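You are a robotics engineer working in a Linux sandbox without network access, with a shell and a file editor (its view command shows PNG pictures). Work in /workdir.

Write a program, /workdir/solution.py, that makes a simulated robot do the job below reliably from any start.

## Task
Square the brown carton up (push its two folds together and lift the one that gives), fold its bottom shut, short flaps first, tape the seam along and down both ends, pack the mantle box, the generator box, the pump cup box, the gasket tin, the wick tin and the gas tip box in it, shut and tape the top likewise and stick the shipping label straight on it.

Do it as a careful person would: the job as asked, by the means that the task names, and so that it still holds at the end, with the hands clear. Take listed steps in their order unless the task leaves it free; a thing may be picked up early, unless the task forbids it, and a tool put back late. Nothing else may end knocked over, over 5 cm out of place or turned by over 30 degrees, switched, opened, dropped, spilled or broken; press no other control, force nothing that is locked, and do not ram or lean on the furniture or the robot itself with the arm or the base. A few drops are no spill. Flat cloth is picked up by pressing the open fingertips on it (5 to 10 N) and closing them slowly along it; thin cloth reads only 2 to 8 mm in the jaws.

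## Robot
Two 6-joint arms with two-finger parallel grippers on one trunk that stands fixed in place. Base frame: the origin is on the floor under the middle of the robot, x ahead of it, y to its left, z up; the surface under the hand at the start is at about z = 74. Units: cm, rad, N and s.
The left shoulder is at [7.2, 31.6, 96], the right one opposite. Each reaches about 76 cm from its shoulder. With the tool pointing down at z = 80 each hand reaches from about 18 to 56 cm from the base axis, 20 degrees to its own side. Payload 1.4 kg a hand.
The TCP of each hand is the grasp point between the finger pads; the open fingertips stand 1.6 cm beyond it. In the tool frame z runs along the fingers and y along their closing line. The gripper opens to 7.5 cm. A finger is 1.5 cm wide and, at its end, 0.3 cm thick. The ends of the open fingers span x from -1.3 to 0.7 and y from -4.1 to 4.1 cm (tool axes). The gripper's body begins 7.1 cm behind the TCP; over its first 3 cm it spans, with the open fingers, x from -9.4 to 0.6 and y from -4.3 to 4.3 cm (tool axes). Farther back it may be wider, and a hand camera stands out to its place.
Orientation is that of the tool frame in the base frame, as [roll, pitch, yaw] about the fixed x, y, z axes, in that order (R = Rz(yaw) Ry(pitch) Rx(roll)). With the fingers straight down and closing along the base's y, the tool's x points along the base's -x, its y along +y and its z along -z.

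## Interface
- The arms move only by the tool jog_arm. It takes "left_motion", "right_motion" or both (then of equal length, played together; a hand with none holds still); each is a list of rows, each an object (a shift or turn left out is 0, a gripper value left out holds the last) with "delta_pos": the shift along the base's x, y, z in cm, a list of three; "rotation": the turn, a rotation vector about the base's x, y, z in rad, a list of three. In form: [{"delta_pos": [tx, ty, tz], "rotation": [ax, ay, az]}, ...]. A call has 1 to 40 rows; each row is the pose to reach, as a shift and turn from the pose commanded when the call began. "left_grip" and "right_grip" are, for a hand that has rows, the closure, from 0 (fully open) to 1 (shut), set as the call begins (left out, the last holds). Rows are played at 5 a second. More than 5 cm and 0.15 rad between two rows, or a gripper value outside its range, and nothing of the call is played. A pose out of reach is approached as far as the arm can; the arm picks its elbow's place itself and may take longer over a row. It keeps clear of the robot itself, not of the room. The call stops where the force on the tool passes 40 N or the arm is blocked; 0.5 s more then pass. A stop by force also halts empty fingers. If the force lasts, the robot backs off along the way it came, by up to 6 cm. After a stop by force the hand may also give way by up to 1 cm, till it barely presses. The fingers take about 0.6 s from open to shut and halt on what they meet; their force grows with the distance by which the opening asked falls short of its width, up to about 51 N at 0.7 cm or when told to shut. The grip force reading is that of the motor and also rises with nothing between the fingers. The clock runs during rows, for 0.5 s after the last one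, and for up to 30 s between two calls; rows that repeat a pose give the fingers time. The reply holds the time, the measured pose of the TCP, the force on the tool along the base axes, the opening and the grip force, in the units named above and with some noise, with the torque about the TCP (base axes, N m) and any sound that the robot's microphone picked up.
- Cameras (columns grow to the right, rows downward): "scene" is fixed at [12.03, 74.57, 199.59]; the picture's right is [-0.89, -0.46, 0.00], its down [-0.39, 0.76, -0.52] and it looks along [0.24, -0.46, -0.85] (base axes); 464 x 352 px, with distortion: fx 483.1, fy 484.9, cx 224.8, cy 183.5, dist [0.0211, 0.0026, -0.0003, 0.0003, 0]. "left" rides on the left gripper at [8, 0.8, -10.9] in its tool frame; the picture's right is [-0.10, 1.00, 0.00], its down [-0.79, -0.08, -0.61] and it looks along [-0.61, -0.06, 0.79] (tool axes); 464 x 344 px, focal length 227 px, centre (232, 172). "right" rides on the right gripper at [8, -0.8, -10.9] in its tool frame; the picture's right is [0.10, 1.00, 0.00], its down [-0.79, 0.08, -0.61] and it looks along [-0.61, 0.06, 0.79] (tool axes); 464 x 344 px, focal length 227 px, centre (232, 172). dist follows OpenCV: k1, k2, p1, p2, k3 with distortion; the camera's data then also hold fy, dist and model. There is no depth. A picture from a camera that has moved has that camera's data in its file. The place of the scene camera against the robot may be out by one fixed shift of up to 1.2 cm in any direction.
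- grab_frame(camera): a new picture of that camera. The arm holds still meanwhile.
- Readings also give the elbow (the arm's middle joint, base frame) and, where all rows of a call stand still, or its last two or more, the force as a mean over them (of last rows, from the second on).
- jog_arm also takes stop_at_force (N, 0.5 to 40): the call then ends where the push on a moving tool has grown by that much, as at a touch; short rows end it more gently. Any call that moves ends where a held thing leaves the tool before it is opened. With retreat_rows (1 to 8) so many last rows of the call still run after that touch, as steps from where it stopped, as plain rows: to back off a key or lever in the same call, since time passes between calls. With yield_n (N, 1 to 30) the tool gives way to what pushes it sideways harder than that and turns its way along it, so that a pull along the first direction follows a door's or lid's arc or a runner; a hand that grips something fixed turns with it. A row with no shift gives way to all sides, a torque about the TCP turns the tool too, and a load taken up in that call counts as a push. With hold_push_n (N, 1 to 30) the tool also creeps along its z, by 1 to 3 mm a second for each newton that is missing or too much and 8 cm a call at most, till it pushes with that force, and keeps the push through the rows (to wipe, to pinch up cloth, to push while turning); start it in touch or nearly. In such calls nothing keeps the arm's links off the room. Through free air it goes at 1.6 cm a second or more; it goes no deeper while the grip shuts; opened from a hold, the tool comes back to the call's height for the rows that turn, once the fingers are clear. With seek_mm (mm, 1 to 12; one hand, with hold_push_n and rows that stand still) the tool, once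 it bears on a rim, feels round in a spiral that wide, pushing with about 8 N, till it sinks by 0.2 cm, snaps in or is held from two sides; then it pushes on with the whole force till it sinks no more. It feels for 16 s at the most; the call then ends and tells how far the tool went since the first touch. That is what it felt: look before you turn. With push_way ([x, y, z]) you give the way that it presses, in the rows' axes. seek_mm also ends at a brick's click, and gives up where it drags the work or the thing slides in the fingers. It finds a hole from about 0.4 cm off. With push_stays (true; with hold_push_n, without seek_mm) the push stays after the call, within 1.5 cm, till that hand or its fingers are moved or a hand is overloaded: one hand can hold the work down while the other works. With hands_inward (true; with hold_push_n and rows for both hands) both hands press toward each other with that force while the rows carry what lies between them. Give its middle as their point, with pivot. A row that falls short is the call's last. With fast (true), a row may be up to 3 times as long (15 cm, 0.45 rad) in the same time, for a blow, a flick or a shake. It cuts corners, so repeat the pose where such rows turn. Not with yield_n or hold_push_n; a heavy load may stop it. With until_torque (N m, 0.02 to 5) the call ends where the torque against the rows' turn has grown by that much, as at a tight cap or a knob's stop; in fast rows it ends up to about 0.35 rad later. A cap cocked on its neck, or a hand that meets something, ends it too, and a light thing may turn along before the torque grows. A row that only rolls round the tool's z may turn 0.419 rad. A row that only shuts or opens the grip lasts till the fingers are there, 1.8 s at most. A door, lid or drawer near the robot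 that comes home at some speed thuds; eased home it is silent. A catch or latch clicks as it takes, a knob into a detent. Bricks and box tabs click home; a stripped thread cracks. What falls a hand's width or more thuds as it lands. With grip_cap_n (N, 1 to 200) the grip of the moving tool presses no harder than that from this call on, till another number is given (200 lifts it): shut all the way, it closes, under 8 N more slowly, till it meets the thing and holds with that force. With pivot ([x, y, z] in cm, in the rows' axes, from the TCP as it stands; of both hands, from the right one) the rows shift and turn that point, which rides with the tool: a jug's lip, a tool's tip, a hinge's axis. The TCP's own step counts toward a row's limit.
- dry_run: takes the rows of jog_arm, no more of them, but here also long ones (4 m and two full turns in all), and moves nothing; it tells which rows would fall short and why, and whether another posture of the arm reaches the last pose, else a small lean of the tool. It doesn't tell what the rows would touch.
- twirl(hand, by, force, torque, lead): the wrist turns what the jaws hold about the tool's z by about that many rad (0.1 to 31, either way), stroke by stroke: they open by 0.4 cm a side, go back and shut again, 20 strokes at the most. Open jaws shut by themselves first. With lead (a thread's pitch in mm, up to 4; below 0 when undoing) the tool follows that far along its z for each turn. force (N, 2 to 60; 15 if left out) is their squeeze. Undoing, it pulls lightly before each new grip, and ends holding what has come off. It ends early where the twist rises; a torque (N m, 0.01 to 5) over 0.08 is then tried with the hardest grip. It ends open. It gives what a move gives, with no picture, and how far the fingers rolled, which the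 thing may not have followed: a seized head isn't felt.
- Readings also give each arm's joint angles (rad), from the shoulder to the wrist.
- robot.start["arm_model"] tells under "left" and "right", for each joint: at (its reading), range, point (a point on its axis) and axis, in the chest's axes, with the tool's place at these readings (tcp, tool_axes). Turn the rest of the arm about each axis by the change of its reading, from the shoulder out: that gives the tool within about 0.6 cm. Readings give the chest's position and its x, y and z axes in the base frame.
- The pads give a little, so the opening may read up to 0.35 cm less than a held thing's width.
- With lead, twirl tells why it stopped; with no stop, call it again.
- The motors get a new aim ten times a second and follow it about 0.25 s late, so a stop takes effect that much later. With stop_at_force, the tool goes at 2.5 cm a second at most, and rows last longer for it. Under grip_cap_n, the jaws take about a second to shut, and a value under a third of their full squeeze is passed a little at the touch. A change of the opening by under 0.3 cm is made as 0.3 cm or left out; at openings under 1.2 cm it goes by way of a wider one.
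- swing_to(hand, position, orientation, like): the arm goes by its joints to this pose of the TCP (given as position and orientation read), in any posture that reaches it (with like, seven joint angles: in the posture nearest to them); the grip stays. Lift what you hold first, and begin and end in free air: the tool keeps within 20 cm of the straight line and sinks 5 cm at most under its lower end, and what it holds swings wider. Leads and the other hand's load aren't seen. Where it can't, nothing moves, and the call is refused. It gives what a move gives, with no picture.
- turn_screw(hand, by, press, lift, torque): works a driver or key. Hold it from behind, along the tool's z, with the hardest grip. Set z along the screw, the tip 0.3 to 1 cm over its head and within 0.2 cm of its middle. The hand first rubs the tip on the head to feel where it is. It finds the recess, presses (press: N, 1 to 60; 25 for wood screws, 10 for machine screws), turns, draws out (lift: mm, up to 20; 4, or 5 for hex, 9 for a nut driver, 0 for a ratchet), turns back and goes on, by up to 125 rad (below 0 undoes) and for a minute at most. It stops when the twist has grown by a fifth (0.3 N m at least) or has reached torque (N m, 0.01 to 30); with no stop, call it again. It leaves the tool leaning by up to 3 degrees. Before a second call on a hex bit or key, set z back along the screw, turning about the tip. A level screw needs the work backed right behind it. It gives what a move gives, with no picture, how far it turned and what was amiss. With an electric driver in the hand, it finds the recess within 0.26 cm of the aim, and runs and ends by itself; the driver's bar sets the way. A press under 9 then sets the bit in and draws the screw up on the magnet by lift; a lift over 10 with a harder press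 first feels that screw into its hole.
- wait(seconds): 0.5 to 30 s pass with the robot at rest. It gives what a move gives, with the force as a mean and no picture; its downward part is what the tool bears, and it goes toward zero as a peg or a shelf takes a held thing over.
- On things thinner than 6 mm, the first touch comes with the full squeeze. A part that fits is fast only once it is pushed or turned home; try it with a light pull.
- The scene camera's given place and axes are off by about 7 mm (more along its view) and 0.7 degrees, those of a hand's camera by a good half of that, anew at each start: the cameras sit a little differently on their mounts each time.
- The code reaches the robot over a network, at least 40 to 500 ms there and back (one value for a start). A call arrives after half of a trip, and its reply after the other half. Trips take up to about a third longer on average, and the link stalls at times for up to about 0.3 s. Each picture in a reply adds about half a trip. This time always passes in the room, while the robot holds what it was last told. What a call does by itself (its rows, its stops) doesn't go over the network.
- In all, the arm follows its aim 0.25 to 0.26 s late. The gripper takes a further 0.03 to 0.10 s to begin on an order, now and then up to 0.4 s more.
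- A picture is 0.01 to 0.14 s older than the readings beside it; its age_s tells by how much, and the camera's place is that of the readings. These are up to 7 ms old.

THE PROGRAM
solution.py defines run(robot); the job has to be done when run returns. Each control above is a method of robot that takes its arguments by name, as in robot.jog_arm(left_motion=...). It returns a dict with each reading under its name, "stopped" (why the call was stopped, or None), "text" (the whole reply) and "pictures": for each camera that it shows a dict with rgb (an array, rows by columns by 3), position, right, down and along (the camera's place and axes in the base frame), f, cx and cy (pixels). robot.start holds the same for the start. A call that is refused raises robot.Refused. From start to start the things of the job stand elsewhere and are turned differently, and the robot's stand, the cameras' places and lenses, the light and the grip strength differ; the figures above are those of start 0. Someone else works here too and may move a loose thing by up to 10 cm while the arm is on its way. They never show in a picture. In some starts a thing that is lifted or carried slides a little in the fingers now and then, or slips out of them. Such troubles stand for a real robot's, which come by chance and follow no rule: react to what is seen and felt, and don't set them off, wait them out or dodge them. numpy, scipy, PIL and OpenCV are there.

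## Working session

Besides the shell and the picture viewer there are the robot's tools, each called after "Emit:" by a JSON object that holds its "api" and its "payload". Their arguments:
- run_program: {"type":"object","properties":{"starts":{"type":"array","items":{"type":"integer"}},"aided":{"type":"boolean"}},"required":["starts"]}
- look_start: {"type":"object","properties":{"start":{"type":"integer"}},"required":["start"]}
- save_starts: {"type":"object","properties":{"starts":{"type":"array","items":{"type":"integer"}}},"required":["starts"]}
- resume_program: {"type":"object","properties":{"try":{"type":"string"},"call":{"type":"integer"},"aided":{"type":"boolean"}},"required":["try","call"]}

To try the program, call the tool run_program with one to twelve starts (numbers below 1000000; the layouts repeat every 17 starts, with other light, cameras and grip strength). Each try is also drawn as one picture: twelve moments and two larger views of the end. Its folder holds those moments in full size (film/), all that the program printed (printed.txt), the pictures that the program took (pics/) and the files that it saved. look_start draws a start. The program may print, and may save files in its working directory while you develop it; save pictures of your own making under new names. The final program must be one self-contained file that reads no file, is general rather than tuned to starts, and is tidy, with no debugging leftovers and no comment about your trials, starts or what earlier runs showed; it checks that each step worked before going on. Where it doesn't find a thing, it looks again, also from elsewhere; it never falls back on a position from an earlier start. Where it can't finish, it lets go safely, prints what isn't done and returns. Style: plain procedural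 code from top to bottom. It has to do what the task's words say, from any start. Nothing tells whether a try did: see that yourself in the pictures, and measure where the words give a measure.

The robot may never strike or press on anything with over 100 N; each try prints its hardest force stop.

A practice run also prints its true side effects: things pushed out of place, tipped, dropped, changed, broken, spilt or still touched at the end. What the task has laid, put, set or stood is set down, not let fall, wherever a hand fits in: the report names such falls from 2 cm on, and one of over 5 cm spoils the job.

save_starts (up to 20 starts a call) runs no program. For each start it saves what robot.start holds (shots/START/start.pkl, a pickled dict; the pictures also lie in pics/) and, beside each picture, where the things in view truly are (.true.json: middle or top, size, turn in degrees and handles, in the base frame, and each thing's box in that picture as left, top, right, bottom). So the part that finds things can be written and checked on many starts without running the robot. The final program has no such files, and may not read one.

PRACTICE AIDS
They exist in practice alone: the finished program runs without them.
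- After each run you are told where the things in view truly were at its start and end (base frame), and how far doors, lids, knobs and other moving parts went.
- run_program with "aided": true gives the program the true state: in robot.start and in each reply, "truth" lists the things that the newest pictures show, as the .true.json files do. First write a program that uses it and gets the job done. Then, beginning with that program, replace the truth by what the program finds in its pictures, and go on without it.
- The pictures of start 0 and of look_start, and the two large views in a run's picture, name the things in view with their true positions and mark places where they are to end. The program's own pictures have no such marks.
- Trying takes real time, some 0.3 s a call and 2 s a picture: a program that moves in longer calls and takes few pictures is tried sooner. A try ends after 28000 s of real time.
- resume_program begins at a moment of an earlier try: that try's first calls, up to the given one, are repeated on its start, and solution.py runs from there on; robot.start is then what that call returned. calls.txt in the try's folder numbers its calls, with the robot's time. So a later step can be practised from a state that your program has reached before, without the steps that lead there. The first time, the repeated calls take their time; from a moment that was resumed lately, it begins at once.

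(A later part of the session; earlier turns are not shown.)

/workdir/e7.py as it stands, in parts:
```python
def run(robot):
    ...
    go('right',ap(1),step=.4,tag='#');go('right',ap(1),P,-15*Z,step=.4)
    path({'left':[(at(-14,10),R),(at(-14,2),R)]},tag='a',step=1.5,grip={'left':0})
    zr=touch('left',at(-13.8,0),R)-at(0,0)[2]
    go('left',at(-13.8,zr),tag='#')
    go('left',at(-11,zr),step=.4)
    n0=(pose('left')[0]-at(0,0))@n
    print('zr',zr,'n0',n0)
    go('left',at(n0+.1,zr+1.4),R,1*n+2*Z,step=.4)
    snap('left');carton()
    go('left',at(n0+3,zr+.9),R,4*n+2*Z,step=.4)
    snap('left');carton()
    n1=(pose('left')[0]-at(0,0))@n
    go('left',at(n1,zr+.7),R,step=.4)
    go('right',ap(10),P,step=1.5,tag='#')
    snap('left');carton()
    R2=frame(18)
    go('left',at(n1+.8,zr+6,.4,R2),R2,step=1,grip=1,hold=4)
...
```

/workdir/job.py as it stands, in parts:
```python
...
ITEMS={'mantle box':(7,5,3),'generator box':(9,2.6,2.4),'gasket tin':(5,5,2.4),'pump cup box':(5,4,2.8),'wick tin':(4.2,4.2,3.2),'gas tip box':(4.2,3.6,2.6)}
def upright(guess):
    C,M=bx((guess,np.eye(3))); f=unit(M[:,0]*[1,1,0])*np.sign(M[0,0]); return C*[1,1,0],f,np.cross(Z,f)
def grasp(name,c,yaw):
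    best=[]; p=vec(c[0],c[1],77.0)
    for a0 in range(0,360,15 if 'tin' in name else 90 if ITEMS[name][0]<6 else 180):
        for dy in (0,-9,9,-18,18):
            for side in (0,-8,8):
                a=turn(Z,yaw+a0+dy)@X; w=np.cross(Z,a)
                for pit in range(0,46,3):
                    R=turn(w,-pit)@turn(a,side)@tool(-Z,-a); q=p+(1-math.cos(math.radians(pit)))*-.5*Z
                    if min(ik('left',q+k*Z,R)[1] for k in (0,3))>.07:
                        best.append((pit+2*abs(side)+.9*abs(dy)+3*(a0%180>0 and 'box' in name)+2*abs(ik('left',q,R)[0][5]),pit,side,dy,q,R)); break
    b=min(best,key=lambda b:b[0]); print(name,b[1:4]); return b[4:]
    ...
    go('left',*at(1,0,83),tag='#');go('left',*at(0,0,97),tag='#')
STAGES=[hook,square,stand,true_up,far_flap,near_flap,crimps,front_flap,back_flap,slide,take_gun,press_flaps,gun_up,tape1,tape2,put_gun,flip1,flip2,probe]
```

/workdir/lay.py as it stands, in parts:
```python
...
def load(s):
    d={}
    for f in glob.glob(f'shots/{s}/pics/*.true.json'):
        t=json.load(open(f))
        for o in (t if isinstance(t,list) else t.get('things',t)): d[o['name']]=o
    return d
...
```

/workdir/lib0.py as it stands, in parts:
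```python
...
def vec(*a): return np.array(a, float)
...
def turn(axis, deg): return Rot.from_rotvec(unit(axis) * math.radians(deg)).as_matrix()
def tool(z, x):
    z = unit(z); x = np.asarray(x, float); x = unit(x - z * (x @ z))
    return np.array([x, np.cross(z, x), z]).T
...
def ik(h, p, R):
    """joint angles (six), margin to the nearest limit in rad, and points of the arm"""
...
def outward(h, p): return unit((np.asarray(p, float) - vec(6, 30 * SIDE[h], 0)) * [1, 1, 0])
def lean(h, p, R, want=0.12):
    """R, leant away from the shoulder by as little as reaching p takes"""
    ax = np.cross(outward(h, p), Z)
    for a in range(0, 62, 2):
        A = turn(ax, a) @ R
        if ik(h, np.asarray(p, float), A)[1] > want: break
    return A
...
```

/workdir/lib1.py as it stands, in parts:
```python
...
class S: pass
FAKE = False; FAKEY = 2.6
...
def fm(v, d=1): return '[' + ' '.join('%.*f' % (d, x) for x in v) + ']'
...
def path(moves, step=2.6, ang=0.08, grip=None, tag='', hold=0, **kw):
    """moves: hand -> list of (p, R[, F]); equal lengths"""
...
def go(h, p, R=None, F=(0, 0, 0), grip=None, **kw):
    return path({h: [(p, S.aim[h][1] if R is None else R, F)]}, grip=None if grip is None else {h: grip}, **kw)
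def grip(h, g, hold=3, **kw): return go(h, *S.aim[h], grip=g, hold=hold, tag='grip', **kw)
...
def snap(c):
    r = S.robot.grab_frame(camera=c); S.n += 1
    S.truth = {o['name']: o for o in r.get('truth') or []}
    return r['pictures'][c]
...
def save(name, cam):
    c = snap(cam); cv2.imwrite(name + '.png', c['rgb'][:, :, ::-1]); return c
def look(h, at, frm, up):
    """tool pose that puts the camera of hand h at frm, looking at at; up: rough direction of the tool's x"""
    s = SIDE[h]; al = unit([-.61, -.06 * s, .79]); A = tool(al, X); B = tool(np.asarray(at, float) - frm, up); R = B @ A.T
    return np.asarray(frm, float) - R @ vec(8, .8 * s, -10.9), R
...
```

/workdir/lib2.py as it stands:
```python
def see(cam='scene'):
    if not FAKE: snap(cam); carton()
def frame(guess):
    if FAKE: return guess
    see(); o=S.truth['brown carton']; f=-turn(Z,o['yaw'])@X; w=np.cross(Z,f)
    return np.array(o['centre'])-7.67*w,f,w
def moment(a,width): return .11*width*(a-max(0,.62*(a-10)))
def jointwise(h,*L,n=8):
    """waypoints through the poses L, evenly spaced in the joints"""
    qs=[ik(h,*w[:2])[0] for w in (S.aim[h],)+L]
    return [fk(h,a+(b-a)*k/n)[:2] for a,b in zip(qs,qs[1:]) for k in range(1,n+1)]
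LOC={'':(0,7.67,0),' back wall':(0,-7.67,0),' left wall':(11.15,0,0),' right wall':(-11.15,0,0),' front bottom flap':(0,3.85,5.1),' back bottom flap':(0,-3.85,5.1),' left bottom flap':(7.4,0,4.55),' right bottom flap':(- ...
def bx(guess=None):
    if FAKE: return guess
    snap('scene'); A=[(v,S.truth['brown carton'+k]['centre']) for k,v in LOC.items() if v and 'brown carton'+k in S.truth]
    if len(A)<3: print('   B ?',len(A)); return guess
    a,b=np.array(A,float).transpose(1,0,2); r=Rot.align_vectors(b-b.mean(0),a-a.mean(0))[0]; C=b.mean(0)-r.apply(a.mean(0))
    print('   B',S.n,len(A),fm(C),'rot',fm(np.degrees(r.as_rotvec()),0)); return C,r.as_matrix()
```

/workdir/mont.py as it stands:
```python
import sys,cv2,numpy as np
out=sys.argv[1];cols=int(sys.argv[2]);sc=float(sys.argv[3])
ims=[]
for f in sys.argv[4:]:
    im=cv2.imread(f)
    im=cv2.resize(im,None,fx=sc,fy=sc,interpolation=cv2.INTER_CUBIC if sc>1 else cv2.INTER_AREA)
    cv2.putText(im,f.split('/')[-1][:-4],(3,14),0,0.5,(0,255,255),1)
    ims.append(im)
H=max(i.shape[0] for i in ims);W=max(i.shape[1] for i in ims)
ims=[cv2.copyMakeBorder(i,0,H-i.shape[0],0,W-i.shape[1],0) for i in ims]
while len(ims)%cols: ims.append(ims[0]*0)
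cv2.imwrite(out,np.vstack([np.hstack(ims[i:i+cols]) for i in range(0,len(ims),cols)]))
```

```bash
cd /workdir; cat fake.py lay.py; cat an17.py; python3 an17.py
```

```text
"""kinematic stand-in: python3 fake.py [run folder [log index]] ; reports IK margins"""
import sys,pickle,numpy as np
g={}; exec(open('solution.py').read(),g); g['FAKE']=True; import os; g['FAKEY']=float(os.environ.get('FY',2.6))
from scipy.spatial.transform import Rotation as Rot
st=pickle.load(open('shots/1/start.pkl','rb'))
if len(sys.argv)>1:
    st=dict(st,**pickle.load(open(sys.argv[1]+'/log.pkl','rb'))[int(sys.argv[2]) if len(sys.argv)>2 else -1][0])
st['text']='';st['stopped']=None
class Robot:
    start=st
    def put(self):
        S=g['S']; r=dict(S.r)
        for h in g['SIDE']:
            r[h+'_position']=list(S.aim[h][0]); r[h+'_orientation']=list(Rot.from_matrix(S.aim[h][1]).as_euler('xyz'))
        return r
    def jog_arm(self,**a): return self.put()
    def wait(self,**a): return self.put()
    def swing_to(self,hand,position,orientation,like):
        return dict(g['S'].r,**{hand+'_position':position,hand+'_orientation':orientation})
    def grab_frame(self,camera): return {'pictures':st['pictures'],'truth':[]}
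g['report']=lambda tag,hs:None
g['run'](Robot())
import json,glob,numpy as np,cv2,math
def load(s):
    d={}
    for f in glob.glob(f'shots/{s}/pics/*.true.json'):
        t=json.load(open(f))
        for o in (t if isinstance(t,list) else t.get('things',t)): d[o['name']]=o
    return d
if __name__=='__main__':
  tiles=[]
  for s in range(17):
    d=load(s); im=np.full((215,390,3),255,np.uint8); k=2.7
    P=lambda p:(int(195-p[1]*k),int(215-(p[0]-5)*k))
    def rect(c,sz,yaw,col):
        a=math.radians(yaw);u=np.array([math.cos(a),math.sin(a)]);n=np.array([-u[1],u[0]])
        cv2.polylines(im,[np.array([P(np.array(c[:2])+i*u*sz[0]/2+j*n*sz[1]/2) for i,j in [(-1,-1),(1,-1),(1,1),(-1,1)]])],True,col,1)
    for x in range(10,90,10): cv2.line(im,P((x,-72)),P((x,72)),(230,230,230))
    for y in range(-70,80,10): cv2.line(im,P((5,y)),P((85,y)),(230,230,230) if y else (180,180,180))
    for n,o in d.items():
        if 'size' in o and 'centre' in o and 'carton' not in n: rect(o['centre'],o['size'],o['yaw'],(0,0,200) if 'gun' in n else (120,60,0))
    o=d.get('brown carton inside')
    if o:
        a=math.radians(o['yaw']);u=np.array([math.cos(a),math.sin(a)]);n=np.array([-u[1],u[0]]);c=np.array(o['top'][:2])+4.45*n
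        rect(c+7.5*u,(37,25),o['yaw'],(0,140,200))
    if 'shipping label' in d:
        l=np.array(d['shipping label']['centre'][:2]); rect(l+[.6,8.4],(30,35),-90,(0,150,0))
        if 'red tape gun' not in d: rect(l+[-.5,15.5],(30.7,12.5),0,(150,150,255))
    for y in (30,-30): cv2.circle(im,P((6,y)),int(44*k),(200,200,200))
    cv2.putText(im,str(s),(3,15),0,.6,(0,0,0),2); tiles.append(im)
    print(s,sorted(set(n for n in d if 'carton' not in n))) if s==0 else 0
  tiles.append(tiles[0]*0)
  cv2.imwrite('v/lay.png',np.vstack([np.hstack(tiles[i:i+3]) for i in range(0,18,3)]))
exec(open('lib0.py').read())
from lay import load
N=['mantle box','generator box','pump cup box','gasket tin','wick tin','gas tip box']
d=load(3); print([k for k in d if 'carton' not in k])
B=[o for k,o in d.items() if 'board' in k or 'order' in k][0]; print(B)
Rb=turn(Z,B['yaw']); loc=np.array([(np.array(d[n]['centre'])-B['centre'])@Rb for n in N]); print(loc, [d[n]['yaw']-B['yaw'] for n in N],[d[n]['size'] for n in N])
for s in range(17):
    d=load(s); ok=[i for i,n in enumerate(N) if n in d]; P=np.array([d[N[i]]['centre'] for i in ok]); L=loc[ok]
    a=(L-L.mean(0))[:,:2]; b=(P-P.mean(0))[:,:2]; th=math.degrees(math.atan2((a[:,0]*b[:,1]-a[:,1]*b[:,0]).sum(),(a*b).sum())); R=turn(Z,th); c=P.mean(0)-R@L.mean(0)
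    res=np.abs((P-c)@R-L)[:,:2].max()
    cs=[c+R@vec(i*B['size'][0]/2,j*B['size'][1]/2,0) for i,j in ((1,1),(1,-1),(-1,-1),(-1,1))]
    pts=np.array([cs[i]+(cs[(i+1)%4]-cs[i])*t for i in range(4) for t in np.linspace(0,1,20)])
    lab=d.get('shipping label',{'centre':[0,0,0],'yaw':0}); ci=d.get('brown carton inside',{'yaw':0,'top':[0,0]})
    e=lambda a,b:pts[(pts[:,0]>a)&(pts[:,0]<b),1].min(initial=99)
    print(s,'board',c[:2].round(),'yaw %.0f res %.1f'%(th,res),'right edge x<54: %.0f all %.0f'%(e(28,54),e(0,99)),'| label',lab['centre'][:2],lab['yaw'],'edge~%.0f toolL %.0f'%(lab['centre'][0]-17,lab['centre'][1]+23.4),'| r',np.hypot(P[:,0]-6,P[:,1]-30).round(),'carton',ci['top'][:2],ci['yaw'])
def need(p,f,want=.07):
    w=np.cross(Z,f)
    for a in range(0,40,1):
        if ik('left',p,turn(w,-a)@tool(-Z,-f))[1]>want: return a
    return 99
for yaw in (0,15):
  f=turn(Z,yaw)@X; w=np.cross(Z,f)
  for c in ((42,4),(42,0),(40,0),(42,-3),(38,-3)):
    print(yaw,c,*[[need(vec(*c,z)+1.6*f+y*w,f) for z in (77,80,83,86,90,96)] for y in (-3,3)])
['mantle box', 'generator box', 'pump cup box', 'gasket tin', 'wick tin', 'gas tip box', 'shipping label', 'order board']
{'name': 'order board', 'centre': [40.8, 35.4, 74.6], 'size': [21.0, 32.0, 1.2], 'yaw': -108.0, 'tilt': 0, 'foot_top_z': [74.0, 75.2], 'box': [212, 0, 397, 188]}
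[[ -5.04  10.98   2.1 ]
 [ -4.48 -10.5    1.8 ]
 [  5.46  11.03   2.  ]
 [ -5.53   0.52   1.8 ]
 [  5.51   0.53   2.2 ]
 [  6.47 -10.52   1.9 ]] [-2.0, -2.0, 2.0, -2.0, 2.0, 3.0] [[7.0, 5.0, 3.0], [9.0, 2.6, 2.4], [5.0, 4.0, 2.8], [5.0, 5.0, 2.4], [4.2, 4.2, 3.2], [4.2, 3.6, 2.6]]
0 board [52. 40.] yaw 177 res 0.1 right edge x<54: 24 all 23 | label [48.1, -40.1] -91.0 edge~31 toolL -17 | r [51. 55. 40. 52. 42. 45.] carton [36.2, 9.5] -90.0
1 board [55. 40.] yaw 69 res 0.0 right edge x<54: 30 all 25 | label [54.4, -39.9] -89.0 edge~37 toolL -16 | r [39. 58. 45. 47. 53. 63.] carton [46.9, 9.9] -88.0
2 board [54. 35.] yaw 169 res 0.0 right edge x<54: 19 all 17 | label [51.0, -51.5] -90.0 edge~34 toolL -28 | r [51. 56. 41. 53. 43. 46.] carton [42.5, -0.2] -90.0
3 board [41. 35.] yaw -108 res 0.0 right edge x<54: 20 all 20 | label [39.0, -53.0] -90.0 edge~22 toolL -30 | r [47. 29. 44. 38. 34. 23.] carton [35.7, 4.9] -106.0
4 board [38. 47.] yaw -161 res 0.0 right edge x<54: 28 all 28 | label [42.8, -41.4] -90.0 edge~26 toolL -18 | r [41. 43. 31. 42. 31. 33.] carton [37.1, 11.5] -104.0
5 board [40. 30.] yaw 125 res 0.1 right edge x<54: 12 all 12 | label [39.8, -58.0] -91.0 edge~23 toolL -35 | r [30. 45. 22. 37. 30. 40.] carton [30.0, -0.8] -103.0
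6 board [46. 37.] yaw -98 res 0.1 right edge x<54: 25 all 24 | label [44.4, -46.3] -88.0 edge~27 toolL -23 | r [52. 32. 50. 43. 40. 29.] carton [39.3, 7.7] -93.0
7 board [46. 35.] yaw -143 res 0.0 right edge x<54: 16 all 16 | label [0, 0] 0 edge~-17 toolL 23 | r [51. 41. 43. 45. 36. 30.] carton [41.4, -14.6] 13.0
8 board [40. 41.] yaw 71 res 0.1 right edge x<54: 26 all 26 | label [41.0, -46.5] -90.0 edge~24 toolL -23 | r [24. 43. 32. 33. 39. 48.] carton [32.5, 4.8] -90.0
9 board [45. 33.] yaw -150 res 0.0 right edge x<54: 13 all 13 | label [47.5, -49.8] -90.0 edge~30 toolL -26 | r [49. 40. 41. 45. 35. 30.] carton [36.4, 0.4] -94.0
10 board [50. 24.] yaw -170 res 0.0 right edge x<54: 7 all 7 | label [52.7, -56.0] -89.0 edge~36 toolL -33 | r [53. 47. 44. 49. 39. 36.] carton [40.9, -6.2] -86.0
11 board [46. 43.] yaw -159 res 0.1 right edge x<54: 25 all 25 | label [47.4, -41.4] -89.0 edge~30 toolL -18 | r [49. 48. 39. 48. 37. 37.] carton [34.9, 12.0] -90.0
12 board [51. 50.] yaw -31 res 0.1 right edge x<54: 31 all 31 | label [50.8, -36.5] -86.0 edge~34 toolL -13 | r [56. 38. 61. 47. 53. 46.] carton [44.3, 13.5] -61.0
13 board [53. 37.] yaw -159 res 0.1 right edge x<54: 18 all 18 | label [50.7, -50.2] -86.0 edge~34 toolL -27 | r [56. 51. 47. 53. 43. 40.] carton [46.0, 3.1] -98.0
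14 board [48. 42.] yaw -21 res 0.1 right edge x<54: 24 all 24 | label [49.1, -43.0] -91.0 edge~32 toolL -20 | r [48. 35. 55. 40. 49. 45.] carton [41.0, 11.0] -95.0
15 board [46. 44.] yaw 179 res 0.0 right edge x<54: 28 all 28 | label [51.0, -41.5] -90.0 edge~34 toolL -18 | r [46. 51. 35. 48. 38. 42.] carton [42.5, 9.8] -90.0
16 board [45. 26.] yaw -94 res 0.0 right edge x<54: 15 all 14 | label [0, 0] 0 edge~-17 toolL 23 | r [51. 29. 51. 40. 41. 30.] carton [35.7, -0.7] -91.0
0 (42, 4) [0, 0, 0, 1, 5, 14] [0, 0, 0, 0, 0, 7]
0 (42, 0) [3, 4, 6, 8, 13, 21] [0, 0, 0, 0, 2, 11]
0 (40, 0) [0, 0, 1, 3, 8, 17] [0, 0, 0, 0, 0, 8]
0 (42, -3) [9, 10, 12, 15, 19, 28] [0, 0, 0, 3, 7, 15]
0 (38, -3) [0, 1, 3, 5, 10, 20] [0, 0, 0, 0, 0, 9]
15 (42, 4) [0, 0, 0, 0, 5, 16] [0, 0, 0, 0, 0, 6]
15 (42, 0) [1, 3, 5, 8, 14, 25] [0, 0, 0, 0, 0, 11]
15 (40, 0) [0, 0, 0, 2, 8, 20] [0, 0, 0, 0, 0, 7]
15 (42, -3) [9, 11, 14, 17, 23, 35] [0, 0, 0, 0, 3, 15]
15 (38, -3) [0, 0, 0, 4, 10, 24] [0, 0, 0, 0, 0, 8]
```

```bash
cd /workdir; python3 - <<'E'
s=open('job.py').read()
i=s.index('def grasp(name'); j=s.index('STAGES=')
new='''def grasp(name,c,yaw,least=0,off=0):
    best=[]
    for a0 in range(0,360,15 if 'tin' in name else 90 if ITEMS[name][0]<4.5 else 180):
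        e=turn(Z,yaw+a0)@X; p=vec(c[0],c[1],77.8)+off*e
        for dy in (0,-9,9,-18,18):
            for side in (0,-8,8):
                a=turn(Z,dy)@e; w=np.cross(Z,a)
                for pit in range(least,46,3):
                    R=turn(w,-pit)@turn(a,side)@tool(-Z,-a); q=p+(1-math.cos(math.radians(pit)))*-1.6*Z
                    if min(ik('left',q+k*Z,R)[1] for k in (0,3))>.07:
                        best.append((pit+2*abs(side)+.9*abs(dy)+3*(a0%180>0 and 'box' in name)+2*abs(ik('left',q,R)[0][5]),pit,side,dy,q,R)); break
    return min(best,key=lambda b:b[0])[1:]
def down(p,f,least=0,want=.07):
    for a in range(least,45):
        R=turn(np.cross(Z,f),-a)@tool(-Z,-f)
        if ik('left',p,R)[1]>want: break
    return p,R
def pack():
    C,f,w=upright(vec(42.8,3.2,0))
    if FAKE: import lay; S.truth=lay.load(1)
    T=dict(S.truth); need=lambda n:grasp(n,T[n]['centre'],T[n]['yaw'])[0]
    a,b,c=sorted(('gasket tin','pump cup box','gas tip box'),key=need)
    if ITEMS[a][1]<ITEMS[b][1]: a,b=b,a
    plan=[('wick tin',-3,4.6,78.3,21,0),(c,3,4.6,78.3,21,0),('generator box',-2.6,.2,78.3,0,2.6),('mantle box',3,.2,78.3,0,1.8),(b,-2.6,0,80.7,0,.6),(a,3,0,81.3,0,.8)]
    for name,y,x,z,pitch,off in plan:
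        C,f,w=upright(vec(42.8,3.2,0))
        o=T[name]; *info,p,R=grasp(name,o['centre'],o['yaw'],pitch,off); inw=-outward('left',p); print(name,info)
        def above(k):
            q=p+k*Z+inw*max(0,k-3)*.6; return q,lean('left',q,R,.07)
        side=down(C+16*w+99*Z,f)
        path({'left':jointwise('left',side,above(12),above(4.5),n=3)},grip={'left':0},step=3,ang=.12,tag='#')
        go('left',p,R,step=.8,hold=2,tag='#'); grip('left',1,hold=5,grip_cap_n=200)
        at=lambda x,y,zz,pit=0:down(C+x*f+y*w+zz*Z,f,pit)
        path({'left':[above(3),above(12)]+jointwise('left',above(12),side,at(-.5,0,97),n=3)[3:]+[at(-.5,0,90),at(-.5,0,83.5)]},step=2,ang=.1,tag='#')
        L=[at(1.3,y,83.5),at(1.3,y,max(80.5,z+1))]+([at(2.6,y,80,10)] if pitch else [])+[at(x,y,z+1,pitch)]
        path({'left':L},step=.7,ang=.05,tag='#'); go('left',*at(x,y,z,pitch),step=.4,hold=2)
        grip('left',1-min(7.5,S.r['left_gripper_width']+1.4)/7.5,hold=3)
        path({'left':[at(x,y,z+1.8,pitch),at(1.3,y,83.5),at(0,0,85),at(-.5,0,90),at(-.5,0,97)]},step=1.2,ang=.07,tag='#')
        if not FAKE:
            save(name[:4],'left'); print([(n[:4],fm((np.array(S.truth[n]['centre'])-C)@np.array([f,w,Z]).T),S.truth[n]['tilt']) for n in ITEMS if n in S.truth and S.truth[n]['centre'][1]<15])
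'''
s=s[:i]+new+s[j:].replace('probe','pack')
open('job.py','w').write(s)
E
python3 mk.py runs/098_start1 flip2
```

```text
-- pack 225
MARGIN 0.07 left # 225 [42.8 19.2 99.0] [0.26 0.57 1.04 1.47 1.59 0.26]
MARGIN 0.07 left # 228 [42.8 19.2 99.0] [0.26 0.57 1.04 1.47 1.59 0.26]
MARGIN 0.07 left # 229 [44.1 0.2 83.5] [0.61 1.18 0.57 1.38 1.58 0.61]
MARGIN 0.07 left # 232 [44.1 0.2 83.5] [0.61 1.18 0.57 1.38 1.58 0.61]
MARGIN 0.07 left # 233 [42.8 19.2 99.0] [0.26 0.57 1.04 1.47 1.59 0.26]
MARGIN 0.07 left # 236 [42.8 19.2 99.0] [0.26 0.57 1.04 1.47 1.59 0.26]
MARGIN 0.07 left # 242 [42.8 19.2 99.0] [0.26 0.57 1.04 1.47 1.59 0.26]
MARGIN 0.07 left # 245 [42.8 19.2 99.0] [0.26 0.57 1.04 1.47 1.59 0.26]
MARGIN 0.07 left # 251 [42.8 19.2 99.0] [0.26 0.57 1.04 1.47 1.59 0.26]
MARGIN 0.07 left # 254 [42.8 19.2 99.0] [0.26 0.57 1.04 1.47 1.59 0.26]
MARGIN 0.07 left # 259 [42.8 19.2 99.0] [0.26 0.57 1.04 1.47 1.59 0.26]
MARGIN 0.07 left # 262 [42.8 19.2 99.0] [0.26 0.57 1.04 1.47 1.59 0.26]
MARGIN 0.07 left # 268 [42.8 19.2 99.0] [0.26 0.57 1.04 1.47 1.59 0.26]
MARGIN 0.07 left # 271 [42.8 19.2 99.0] [0.26 0.57 1.04 1.47 1.59 0.26]
resume call 225
```

Emit:
{"api": "resume_program", "payload": {"try": "runs/098_start1", "call": 225, "aided": true}}

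```text
start 1: the program ran to its end; ended at 657 s after 64 calls; force stops 0; side effects: or mantles broken; picture: runs/101_start1/film.png
truly, at the start (base frame, cm): brown carton middle [51.4, 10.1, 74.2], turned -88.0 degrees; mantle box middle [43.4, 39.2, 76.7], turned 67.0 degrees; brown carton inside top [46.9, 9.9, 81.8], turned -88.0 degrees; generator box middle [63.7, 32.1, 76.4], turned 68.0 degrees; pump cup box middle [47.1, 49.1, 76.6], turned 72.0 degrees; gasket tin middle [53.0, 35.1, 76.4], turned 67.0 degrees; wick tin middle [56.9, 45.4, 76.8], turned 72.0 degrees; gas tip box middle [67.6, 42.4, 76.5], turned 72.0 degrees; shipping label middle [54.4, -39.9, 82.7], turned -89.0 degrees; brown carton back bottom flap middle [43.0, -5.2, 75.1], turned to 0.0 degrees (shut 90.0, open 0.0); brown carton front bottom flap middle [42.5, 9.8, 74.2], turned to 0.0 degrees (shut 90.0, open 0.0); brown carton left bottom flap middle [42.8, 13.3, 74.8], turned to 0.0 degrees (shut 90.0, open 0.0); brown carton back wall middle [51.9, -4.9, 75.1], turned to 178.0 degrees (shut 90.0, open 0.0); brown carton left wall middle [51.3, 13.6, 74.8], turned to 2.0 degrees (shut 90.0, open 0.0); brown carton back top flap middle [60.7, -4.7, 75.1], turned to 0.0 degrees (shut 90.0, open 0.0); red tape gun middle [53.5, -24.4, 78.1], turned 1.0 degrees
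truly, at the end (base frame, cm): brown carton middle [43.9, 10.9, 79.2], turned -3.0 degrees; mantle box middle [38.6, 5.7, 76.2], turned -1.0 degrees; generator box middle [37.2, -0.5, 75.9], turned 177.0 degrees; pump cup box middle [41.2, -0.7, 78.7], turned -6.0 degrees; gasket tin middle [41.7, 5.1, 79.1], turned 84.0 degrees; wick tin middle [46.0, -0.8, 76.2], turned 58.0 degrees; shipping label middle [54.4, -39.9, 82.7], turned -89.0 degrees; brown carton back top flap middle [43.3, -4.5, 88.1], turned to -0.7 degrees (shut 90.0, open 0.0); brown carton front top flap middle [43.9, 11.0, 88.1], turned to -1.5 degrees (shut 90.0, open 0.0); brown carton left top flap middle [32.5, 3.7, 87.7], turned to 1.1 degrees (shut 90.0, open 0.0); brown carton right top flap middle [54.7, 2.7, 87.7], turned to -0.0 degrees (shut 90.0, open 0.0); brown carton back wall middle [43.3, -4.5, 79.2], turned to 90.5 degrees (shut 90.0, open 0.0); brown carton left wall middle [32.4, 3.7, 79.2], turned to 89.5 degrees (shut 90.0, open 0.0); brown carton right wall middle [54.7, 2.7, 79.2], turned to 89.5 degrees (shut 90.0, open 0.0); brown carton back bottom flap middle [43.4, -0.6, 74.2], turned to 90.0 degrees (shut 90.0, open 0.0); brown carton left bottom flap middle [36.2, 3.6, 74.6], turned to 89.9 degrees (shut 90.0, open 0.0)
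truly, parts that move: brown carton back bottom flap turns from 90 (shut) to 0 (open) degrees: 0 at the start, 0 to 90.1 on the way, 90 at the end; brown carton front bottom flap turns from 90 (shut) to 0 (open) degrees: 0 at the start, 0 to 90.3 on the way, 90.2 at the end; brown carton left bottom flap turns from 90 (shut) to 0 (open) degrees: 0 at the start, 0 to 91.4 on the way, 89.9 at the end; brown carton back wall turns from 90 (shut) to 0 (open) degrees: 178 at the start, 90.5 to 178 on the way, 90.5 at the end; brown carton left wall turns from 90 (shut) to 0 (open) degrees: 2 at the start, 2 to 89.5 on the way, 89.5 at the end; brown carton back top flap turns from 90 (shut) to 0 (open) degrees: 0 at the start, -0.7 to 0.7 on the way, -0.7 at the end; brown carton front top flap turns from 90 (shut) to 0 (open) degrees: -1.1 at the start, -1.7 to -1.1 on the way, -1.5 at the end; brown carton left top flap turns from 90 (shut) to 0 (open) degrees: 1.3 at the start, 1.1 to 1.3 on the way, 1.1 at the end
-- pack 225
   B 226 4 [42.8 3.2 79.2] rot [1 -180 -0]
   B 227 4 [42.8 3.2 79.2] rot [1 -180 -0]
wick tin [21, 0, 0]
230 grip l p[57.1 45.3 77.6] e[0.2 -0.1 -0.1] a[0 -0 0] F[-4 -2 1] w4.06  
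233  l p[47.3 0.1 78.0] e[-0.1 -0.2 -0.3] a[0 -0 0] F[-0 0 1] w4.06  
234 grip l p[47.2 0.1 77.9] e[-0.1 -0.2 -0.4] a[0 0 0] F[-4 2 1] w5.46  
[('wick', '[3.0 -4.4 76.2]', 9)]
   B 237 4 [43.0 1.9 79.2] rot [1 180 0]
gas tip box [42, 0, 0]
240 grip l p[67.8 42.1 77.4] e[0.2 -0.3 0.0] a[-0 -0 1] F[-7 0 1] w4.09  
244  l p[47.6 4.6 78.2] e[-0.1 -0.3 -0.1] a[-0 -0 0] F[-3 2 3] w4.09  
245 grip l p[47.6 4.6 78.2] e[-0.1 -0.3 -0.1] a[-0 -0 0] F[-3 2 1] w5.49  
[('wick', '[2.7 -2.5 76.2]', 8), ('gas ', '[3.0 2.9 75.9]', 9)]
   B 248 4 [43.1 2.6 79.2] rot [1 180 0]
generator box [0, 8, 0]
251 grip l p[62.9 29.5 77.9] e[0.2 -0.2 0.1] a[-0 0 0] F[0 -1 1] w2.59  
255  l p[43.7 -0.8 80.7] e[0.4 -0.9 2.4] a[-2 -1 1] F[-0 0 9] w2.56  
256 grip l p[43.0 -0.4 78.4] e[-0.2 -0.4 0.1] a[-0 0 1] F[-1 0 2] w3.96  
[('gene', '[-3.2 -4.0 77.4]', 20), ('wick', '[2.7 -3.8 76.2]', 8), ('gas ', '[3.0 2.0 75.9]', 8)]
   B 259 4 [43.2 2.4 79.2] rot [3 180 0]
mantle box [0, 0, 0]
262 grip l p[44.3 40.6 77.7] e[0.2 -0.3 -0.1] a[0 0 0] F[-2 -0 1] w3.95  heard: crack
265  l p[44.1 5.1 79.6] e[0.5 -0.3 1.3] a[-0 -1 1] F[3 -0 8] w3.95  
266 grip l p[43.8 5.1 78.9] e[0.2 -0.3 0.6] a[-0 -1 0] F[1 0 3] w5.35  
[('mant', '[-2.0 2.8 77.5]', 22), ('gene', '[-3.5 -3.4 77.4]', 20), ('wick', '[2.7 -3.0 76.2]', 8), ('gas ', '[2.7 3.0 75.9]', 8)]
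   B 269 4 [43.3 3.1 79.2] rot [3 180 0]
pump cup box [0, 0, 0]
272 grip l p[47.7 49.4 77.8] e[0.4 -0.2 -0.0] a[1 -0 0] F[-3 -2 1] w3.89  
276  l p[43.1 0.1 80.5] e[-0.1 -0.4 -0.2] a[-0 0 1] F[-7 5 1] w3.82  
277 grip l p[43.1 0.1 80.5] e[-0.1 -0.4 -0.2] a[-0 0 1] F[2 -2 -0] w5.22  
[('mant', '[-2.0 1.8 77.4]', 21), ('gene', '[-6.1 -4.4 75.9]', 0), ('pump', '[-1.7 -3.9 78.7]', 5), ('wick', '[2.6 -4.4 76.2]', 8), ('gas ', '[2.9 1.6 75.9]', 8)]
   B 280 4 [43.5 2.5 79.2] rot [5 180 0]
gasket tin [0, 0, 0]
283 grip l p[54.1 34.6 77.9] e[0.4 -0.2 0.1] a[-0 -1 1] F[-0 -1 2] w4.70  
286  l p[43.6 5.0 81.3] e[-0.0 -0.5 0.0] a[-0 -0 0] F[-0 0 1] w4.70  
287 grip l p[43.6 5.0 81.0] e[-0.1 -0.5 -0.3] a[-0 0 0] F[0 -1 1] w6.10  
[('mant', '[-5.1 3.0 76.2]', 0), ('gene', '[-6.1 -3.3 75.9]', 0), ('gask', '[-1.9 2.5 79.1]', 5), ('pump', '[-2.1 -3.3 78.7]', 5), ('wick', '[2.7 -3.1 76.2]', 8)]
```

```bash
cd /workdir; python3 mont.py v/m.png 3 1 runs/101_start1/{wick,gas\ ,gene,mant,pump,gask}.png; grep -i -E "crack|broken" runs/099_start1/*.txt | head -3
```

```text
(no output)
```

View /workdir/v/m.png

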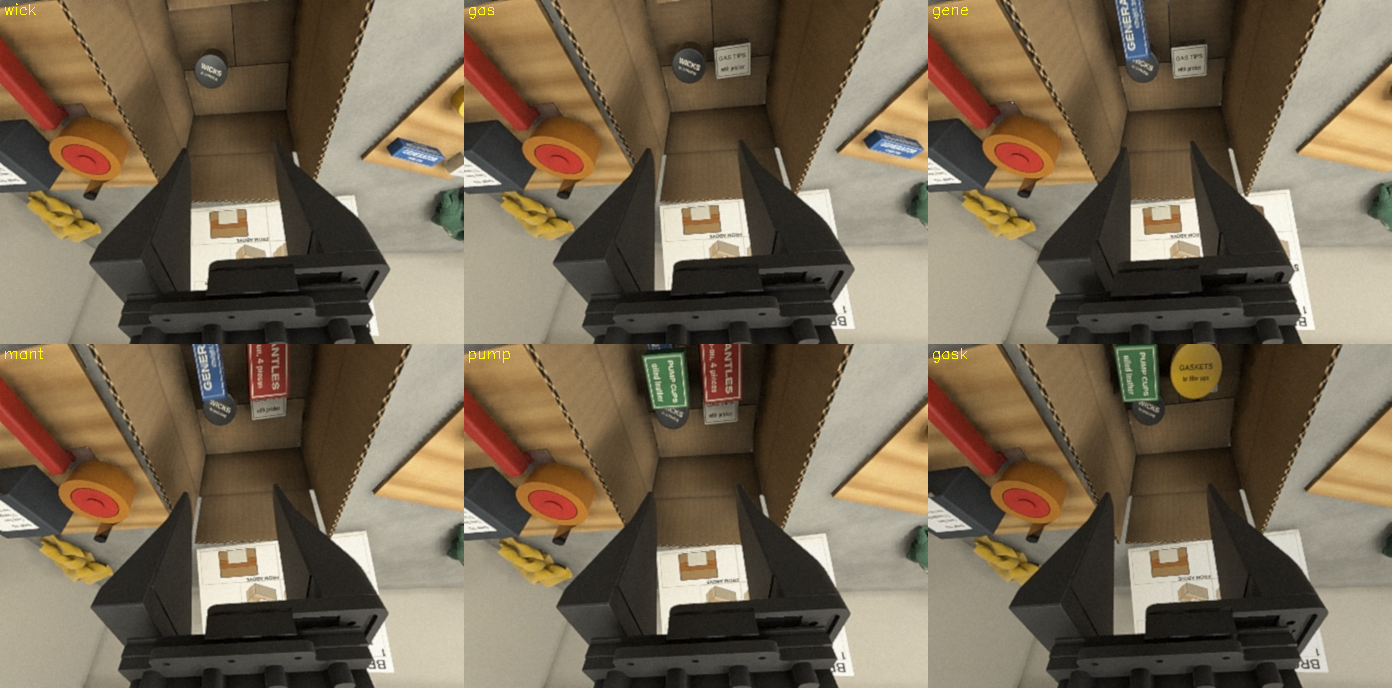

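```bash
cd /workdir; python3 - <<'E'
s=open('job.py').read()
s=s.replace("plan=[('wick tin',-3,4.6,78.3,21,0),(c,3,4.6,78.3,21,0),","plan=[('wick tin',-3,5.9,78.4,24,0),(c,3,5.9,78.4,24,0),").replace("grip('left',1,hold=5,grip_cap_n=200)\n        at=","grip('left',1,hold=8,grip_cap_n=12)\n        at=")
s=s.replace("[at(2.6,y,80,10)]","[at(3,y,80,10)]")
s=s.replace("            save(name[:4],'left');","            snap('left');")
s=s.replace("STAGES=[","""def peek():
    r=vec(54.4,-39.9,82.7)
    for k,frm in enumerate((r+vec(-17,0,10),r+vec(-12,12,3),r+vec(-10,0,20),r+vec(-20,4,0))):
        c=[look('right',r-3*X,frm,u) for u in (Z,-Z,X,-X,Y,-Y,X+Z,X-Z,-X-Z,Z-X)]
        c=[l for l in c if l[0][2]>87 and ik('right',*l)[1]>.03]
        if c: path({'right':jointwise('right',c[0])},grip={'right':0},tag='#',hold=2); FAKE or save('h%d'%k,'right')
    go('right',vec(30,-28,102),tool(vec(.3,0,-1),-X),tag='#')
STAGES=[""").replace("flip2,pack]","flip2,pack,peek]")
open('job.py','w').write(s)
E
python3 mk.py runs/098_start1 flip2 | grep -v "0.07"; python3 -c "
import lay
d=lay.load(1)
for k,o in d.items():
    if 'carton' not in k and 'box' not in k and 'tin' not in k: print(o)"
```

```text
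-- pack 225
-- peek 276
resume call 225
{'name': 'shipping label', 'centre': [54.4, -39.9, 82.7], 'size': [7.6, 11.4, 0.0], 'yaw': -89.0, 'tilt': 0, 'foot_top_z': [82.6, 82.8]}
{'name': 'red tape gun', 'centre': [53.5, -24.4, 78.1], 'size': [30.7, 12.5, 5.8], 'yaw': 1.0, 'tilt': 0, 'foot_top_z': [75.2, 81.0], 'handles': [[44.2, -26.3, 78.1]]}
```

Emit:
{"api": "resume_program", "payload": {"try": "runs/098_start1", "call": 225, "aided": true}}

```text
start 1: the program ran to its end; ended at 684 s after 66 calls; force stops 0; side effects: none; picture: runs/102_start1/film.png
truly, at the start (base frame, cm): brown carton middle [51.4, 10.1, 74.2], turned -88.0 degrees; mantle box middle [43.4, 39.2, 76.7], turned 67.0 degrees; brown carton inside top [46.9, 9.9, 81.8], turned -88.0 degrees; generator box middle [63.7, 32.1, 76.4], turned 68.0 degrees; pump cup box middle [47.1, 49.1, 76.6], turned 72.0 degrees; gasket tin middle [53.0, 35.1, 76.4], turned 67.0 degrees; wick tin middle [56.9, 45.4, 76.8], turned 72.0 degrees; gas tip box middle [67.6, 42.4, 76.5], turned 72.0 degrees; shipping label middle [54.4, -39.9, 82.7], turned -89.0 degrees; brown carton back bottom flap middle [43.0, -5.2, 75.1], turned to 0.0 degrees (shut 90.0, open 0.0); brown carton front bottom flap middle [42.5, 9.8, 74.2], turned to 0.0 degrees (shut 90.0, open 0.0); brown carton left bottom flap middle [42.8, 13.3, 74.8], turned to 0.0 degrees (shut 90.0, open 0.0); brown carton back wall middle [51.9, -4.9, 75.1], turned to 178.0 degrees (shut 90.0, open 0.0); brown carton left wall middle [51.3, 13.6, 74.8], turned to 2.0 degrees (shut 90.0, open 0.0); brown carton back top flap middle [60.7, -4.7, 75.1], turned to 0.0 degrees (shut 90.0, open 0.0); red tape gun middle [53.5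, -24.4, 78.1], turned 1.0 degrees
truly, at the end (base frame, cm): brown carton middle [44.9, 11.8, 79.2], turned -3.0 degrees; mantle box middle [41.9, 5.9, 76.2], turned -5.0 degrees; brown carton inside top [44.5, 4.1, 74.8], turned -3.0 degrees; generator box middle [39.6, 0.2, 75.9], turned 162.0 degrees; pump cup box middle [43.0, 1.2, 78.3], turned -9.0 degrees; gasket tin middle [43.4, 6.2, 78.7], turned 88.0 degrees; wick tin middle [47.3, -1.4, 76.2], turned 38.0 degrees; gas tip box middle [49.2, 5.9, 76.0], turned 87.0 degrees; shipping label middle [54.4, -39.9, 82.7], turned -89.0 degrees; brown carton back top flap middle [44.2, -3.6, 88.1], turned to -0.4 degrees (shut 90.0, open 0.0); brown carton front top flap middle [44.9, 11.9, 88.1], turned to -1.5 degrees (shut 90.0, open 0.0); brown carton left top flap middle [33.4, 4.7, 87.7], turned to -0.2 degrees (shut 90.0, open 0.0); brown carton right top flap middle [55.7, 3.5, 87.7], turned to -0.1 degrees (shut 90.0, open 0.0); brown carton back wall middle [44.2, -3.6, 79.2], turned to 90.5 degrees (shut 90.0, open 0.0); brown carton left wall middle [33.4, 4.7, 79.2], turned to 89.5 degrees (shut 90.0, open 0.0); brown carton right wall middle [55.7, 3.5, 79.2], turned to 89.5 degrees (shut 90.0, open 0.0)
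truly, parts that move: brown carton back bottom flap turns from 90 (shut) to 0 (open) degrees: 0 at the start, 0 to 90.1 on the way, 90 at the end; brown carton front bottom flap turns from 90 (shut) to 0 (open) degrees: 0 at the start, 0 to 90.3 on the way, 90.2 at the end; brown carton left bottom flap turns from 90 (shut) to 0 (open) degrees: 0 at the start, 0 to 91.4 on the way, 89.9 at the end; brown carton back wall turns from 90 (shut) to 0 (open) degrees: 178 at the start, 90.5 to 178 on the way, 90.5 at the end; brown carton left wall turns from 90 (shut) to 0 (open) degrees: 2 at the start, 2 to 89.5 on the way, 89.5 at the end; brown carton back top flap turns from 90 (shut) to 0 (open) degrees: 0 at the start, -0.4 to 0.7 on the way, -0.4 at the end; brown carton front top flap turns from 90 (shut) to 0 (open) degrees: -1.1 at the start, -1.5 to -1.1 on the way, -1.5 at the end; brown carton left top flap turns from 90 (shut) to 0 (open) degrees: 1.3 at the start, -0.2 to 1.3 on the way, -0.2 at the end
 0] F[-3 -2 2] w4.12  
233  l p[48.5 0.1 78.0] e[-0.2 -0.2 -0.4] a[0 0 0] F[-1 2 0] w4.12  
234 grip l p[48.5 0.1 78.0] e[-0.2 -0.2 -0.4] a[0 0 0] F[-0 -0 1] w5.52  
[('wick', '[5.1 -4.1 76.3]', 0)]
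   B 237 4 [43.5 1.9 79.2] rot [1 180 0]
gas tip box [42, 0, 0]
240 grip l p[68.0 42.1 77.5] e[0.4 -0.3 0.1] a[-0 -1 1] F[-2 0 2] w4.14  
244  l p[49.3 4.5 78.3] e[-0.2 -0.3 -0.1] a[0 -0 0] F[0 -0 2] w4.14  
245 grip l p[49.3 4.6 78.2] e[-0.2 -0.2 -0.2] a[0 -0 0] F[-2 2 1] w5.54  
[('wick', '[5.0 -2.8 76.3]', 0), ('gas ', '[4.7 2.9 76.0]', 0)]
   B 248 4 [44.3 2.6 79.2] rot [1 180 0]
generator box [0, 8, 0]
251 grip l p[63.1 29.5 77.7] e[0.4 -0.2 -0.1] a[-1 -1 0] F[3 -0 2] w2.76  
255  l p[44.9 -0.1 79.9] e[0.3 -0.1 1.6] a[0 -1 1] F[1 -1 7] w2.55  
256 grip l p[44.6 -0.1 78.4] e[0.0 -0.1 0.1] a[0 0 0] F[1 -1 1] w3.95  
[('gene', '[-2.8 -3.3 77.3]', 19), ('wick', '[3.5 -4.0 76.3]', 12), ('gas ', '[3.9 2.2 76.0]', 0)]
   B 259 4 [44.3 2.6 79.2] rot [1 180 0]
mantle box [0, 0, 0]
262 grip l p[44.5 40.5 77.6] e[0.4 -0.3 -0.2] a[0 -0 0] F[-2 1 1] w5.03  
265  l p[44.4 5.2 79.0] e[-0.2 -0.4 0.7] a[-0 0 0] F[-2 1 2] w4.96  
266 grip l p[44.1 5.2 78.2] e[-0.5 -0.4 -0.1] a[0 1 0] F[-2 2 2] w6.36  
[('mant', '[-2.8 2.9 76.2]', 5), ('gene', '[-3.6 -2.6 77.3]', 18), ('wick', '[3.1 -4.1 76.3]', 10), ('gas ', '[4.5 3.2 76.0]', 0)]
   B 269 4 [44.3 3.9 79.2] rot [2 180 0]
pump cup box [0, 0, 0]
272 grip l p[47.5 49.3 77.8] e[0.2 -0.3 -0.0] a[0 -0 1] F[-3 -1 1] w4.03  
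275  l p[44.4 0.9 80.8] e[0.1 -0.3 0.1] a[0 -1 0] F[-2 2 1] w3.93  
276 grip l p[44.3 1.0 80.8] e[0.1 -0.3 0.1] a[0 -1 1] F[0 1 0] w5.33  
[('mant', '[-2.4 1.1 76.2]', 5), ('gene', '[-4.4 -4.0 75.9]', 0), ('pump', '[-1.2 -3.3 78.5]', 26), ('wick', '[3.0 -6.1 76.2]', 9), ('gas ', '[4.9 1.1 76.0]', 0)]
   B 279 4 [44.5 3.2 79.2] rot [6 180 0]
gasket tin [0, 0, 0]
282 grip l p[54.2 34.6 77.8] e[0.4 -0.2 -0.0] a[-0 -1 0] F[-2 -1 1] w4.79  
285  l p[44.6 5.9 81.2] e[-0.1 -0.3 -0.1] a[0 -0 1] F[-2 2 2] w4.77  
286 grip l p[44.7 5.9 81.1] e[-0.1 -0.4 -0.2] a[0 -0 1] F[-1 1 1] w6.17  
[('mant', '[-2.8 2.5 76.2]', 5), ('gene', '[-4.8 -3.3 75.9]', 0), ('gask', '[-1.3 2.9 78.7]', 5), ('pump', '[-1.4 -2.1 78.3]', 44), ('wick', '[3.0 -4.4 76.2]', 9), ('gas ', '[4.5 3.0 76.0]', 0)]
-- peek 288
289 # r p[48.9 -38.7 90.9] e[0.1 0.9 1.0] a[-0 -0 1] F[-8 8 1] w7.50  the right forearm leant on something, up to 8 N
291 # r p[30.2 -27.9 102.2] e[0.2 0.1 0.2] a[1 -1 0] F[6 -1 5] w7.50  the right forearm leant on something, up to 6 N
```

```bash
cd /workdir; ls runs/102_start1/*.png; python3 mont.py v/m.png 2 1.6 runs/102_start1/h*.png
```

```text
runs/102_start1/film.png
runs/102_start1/h2.png
```

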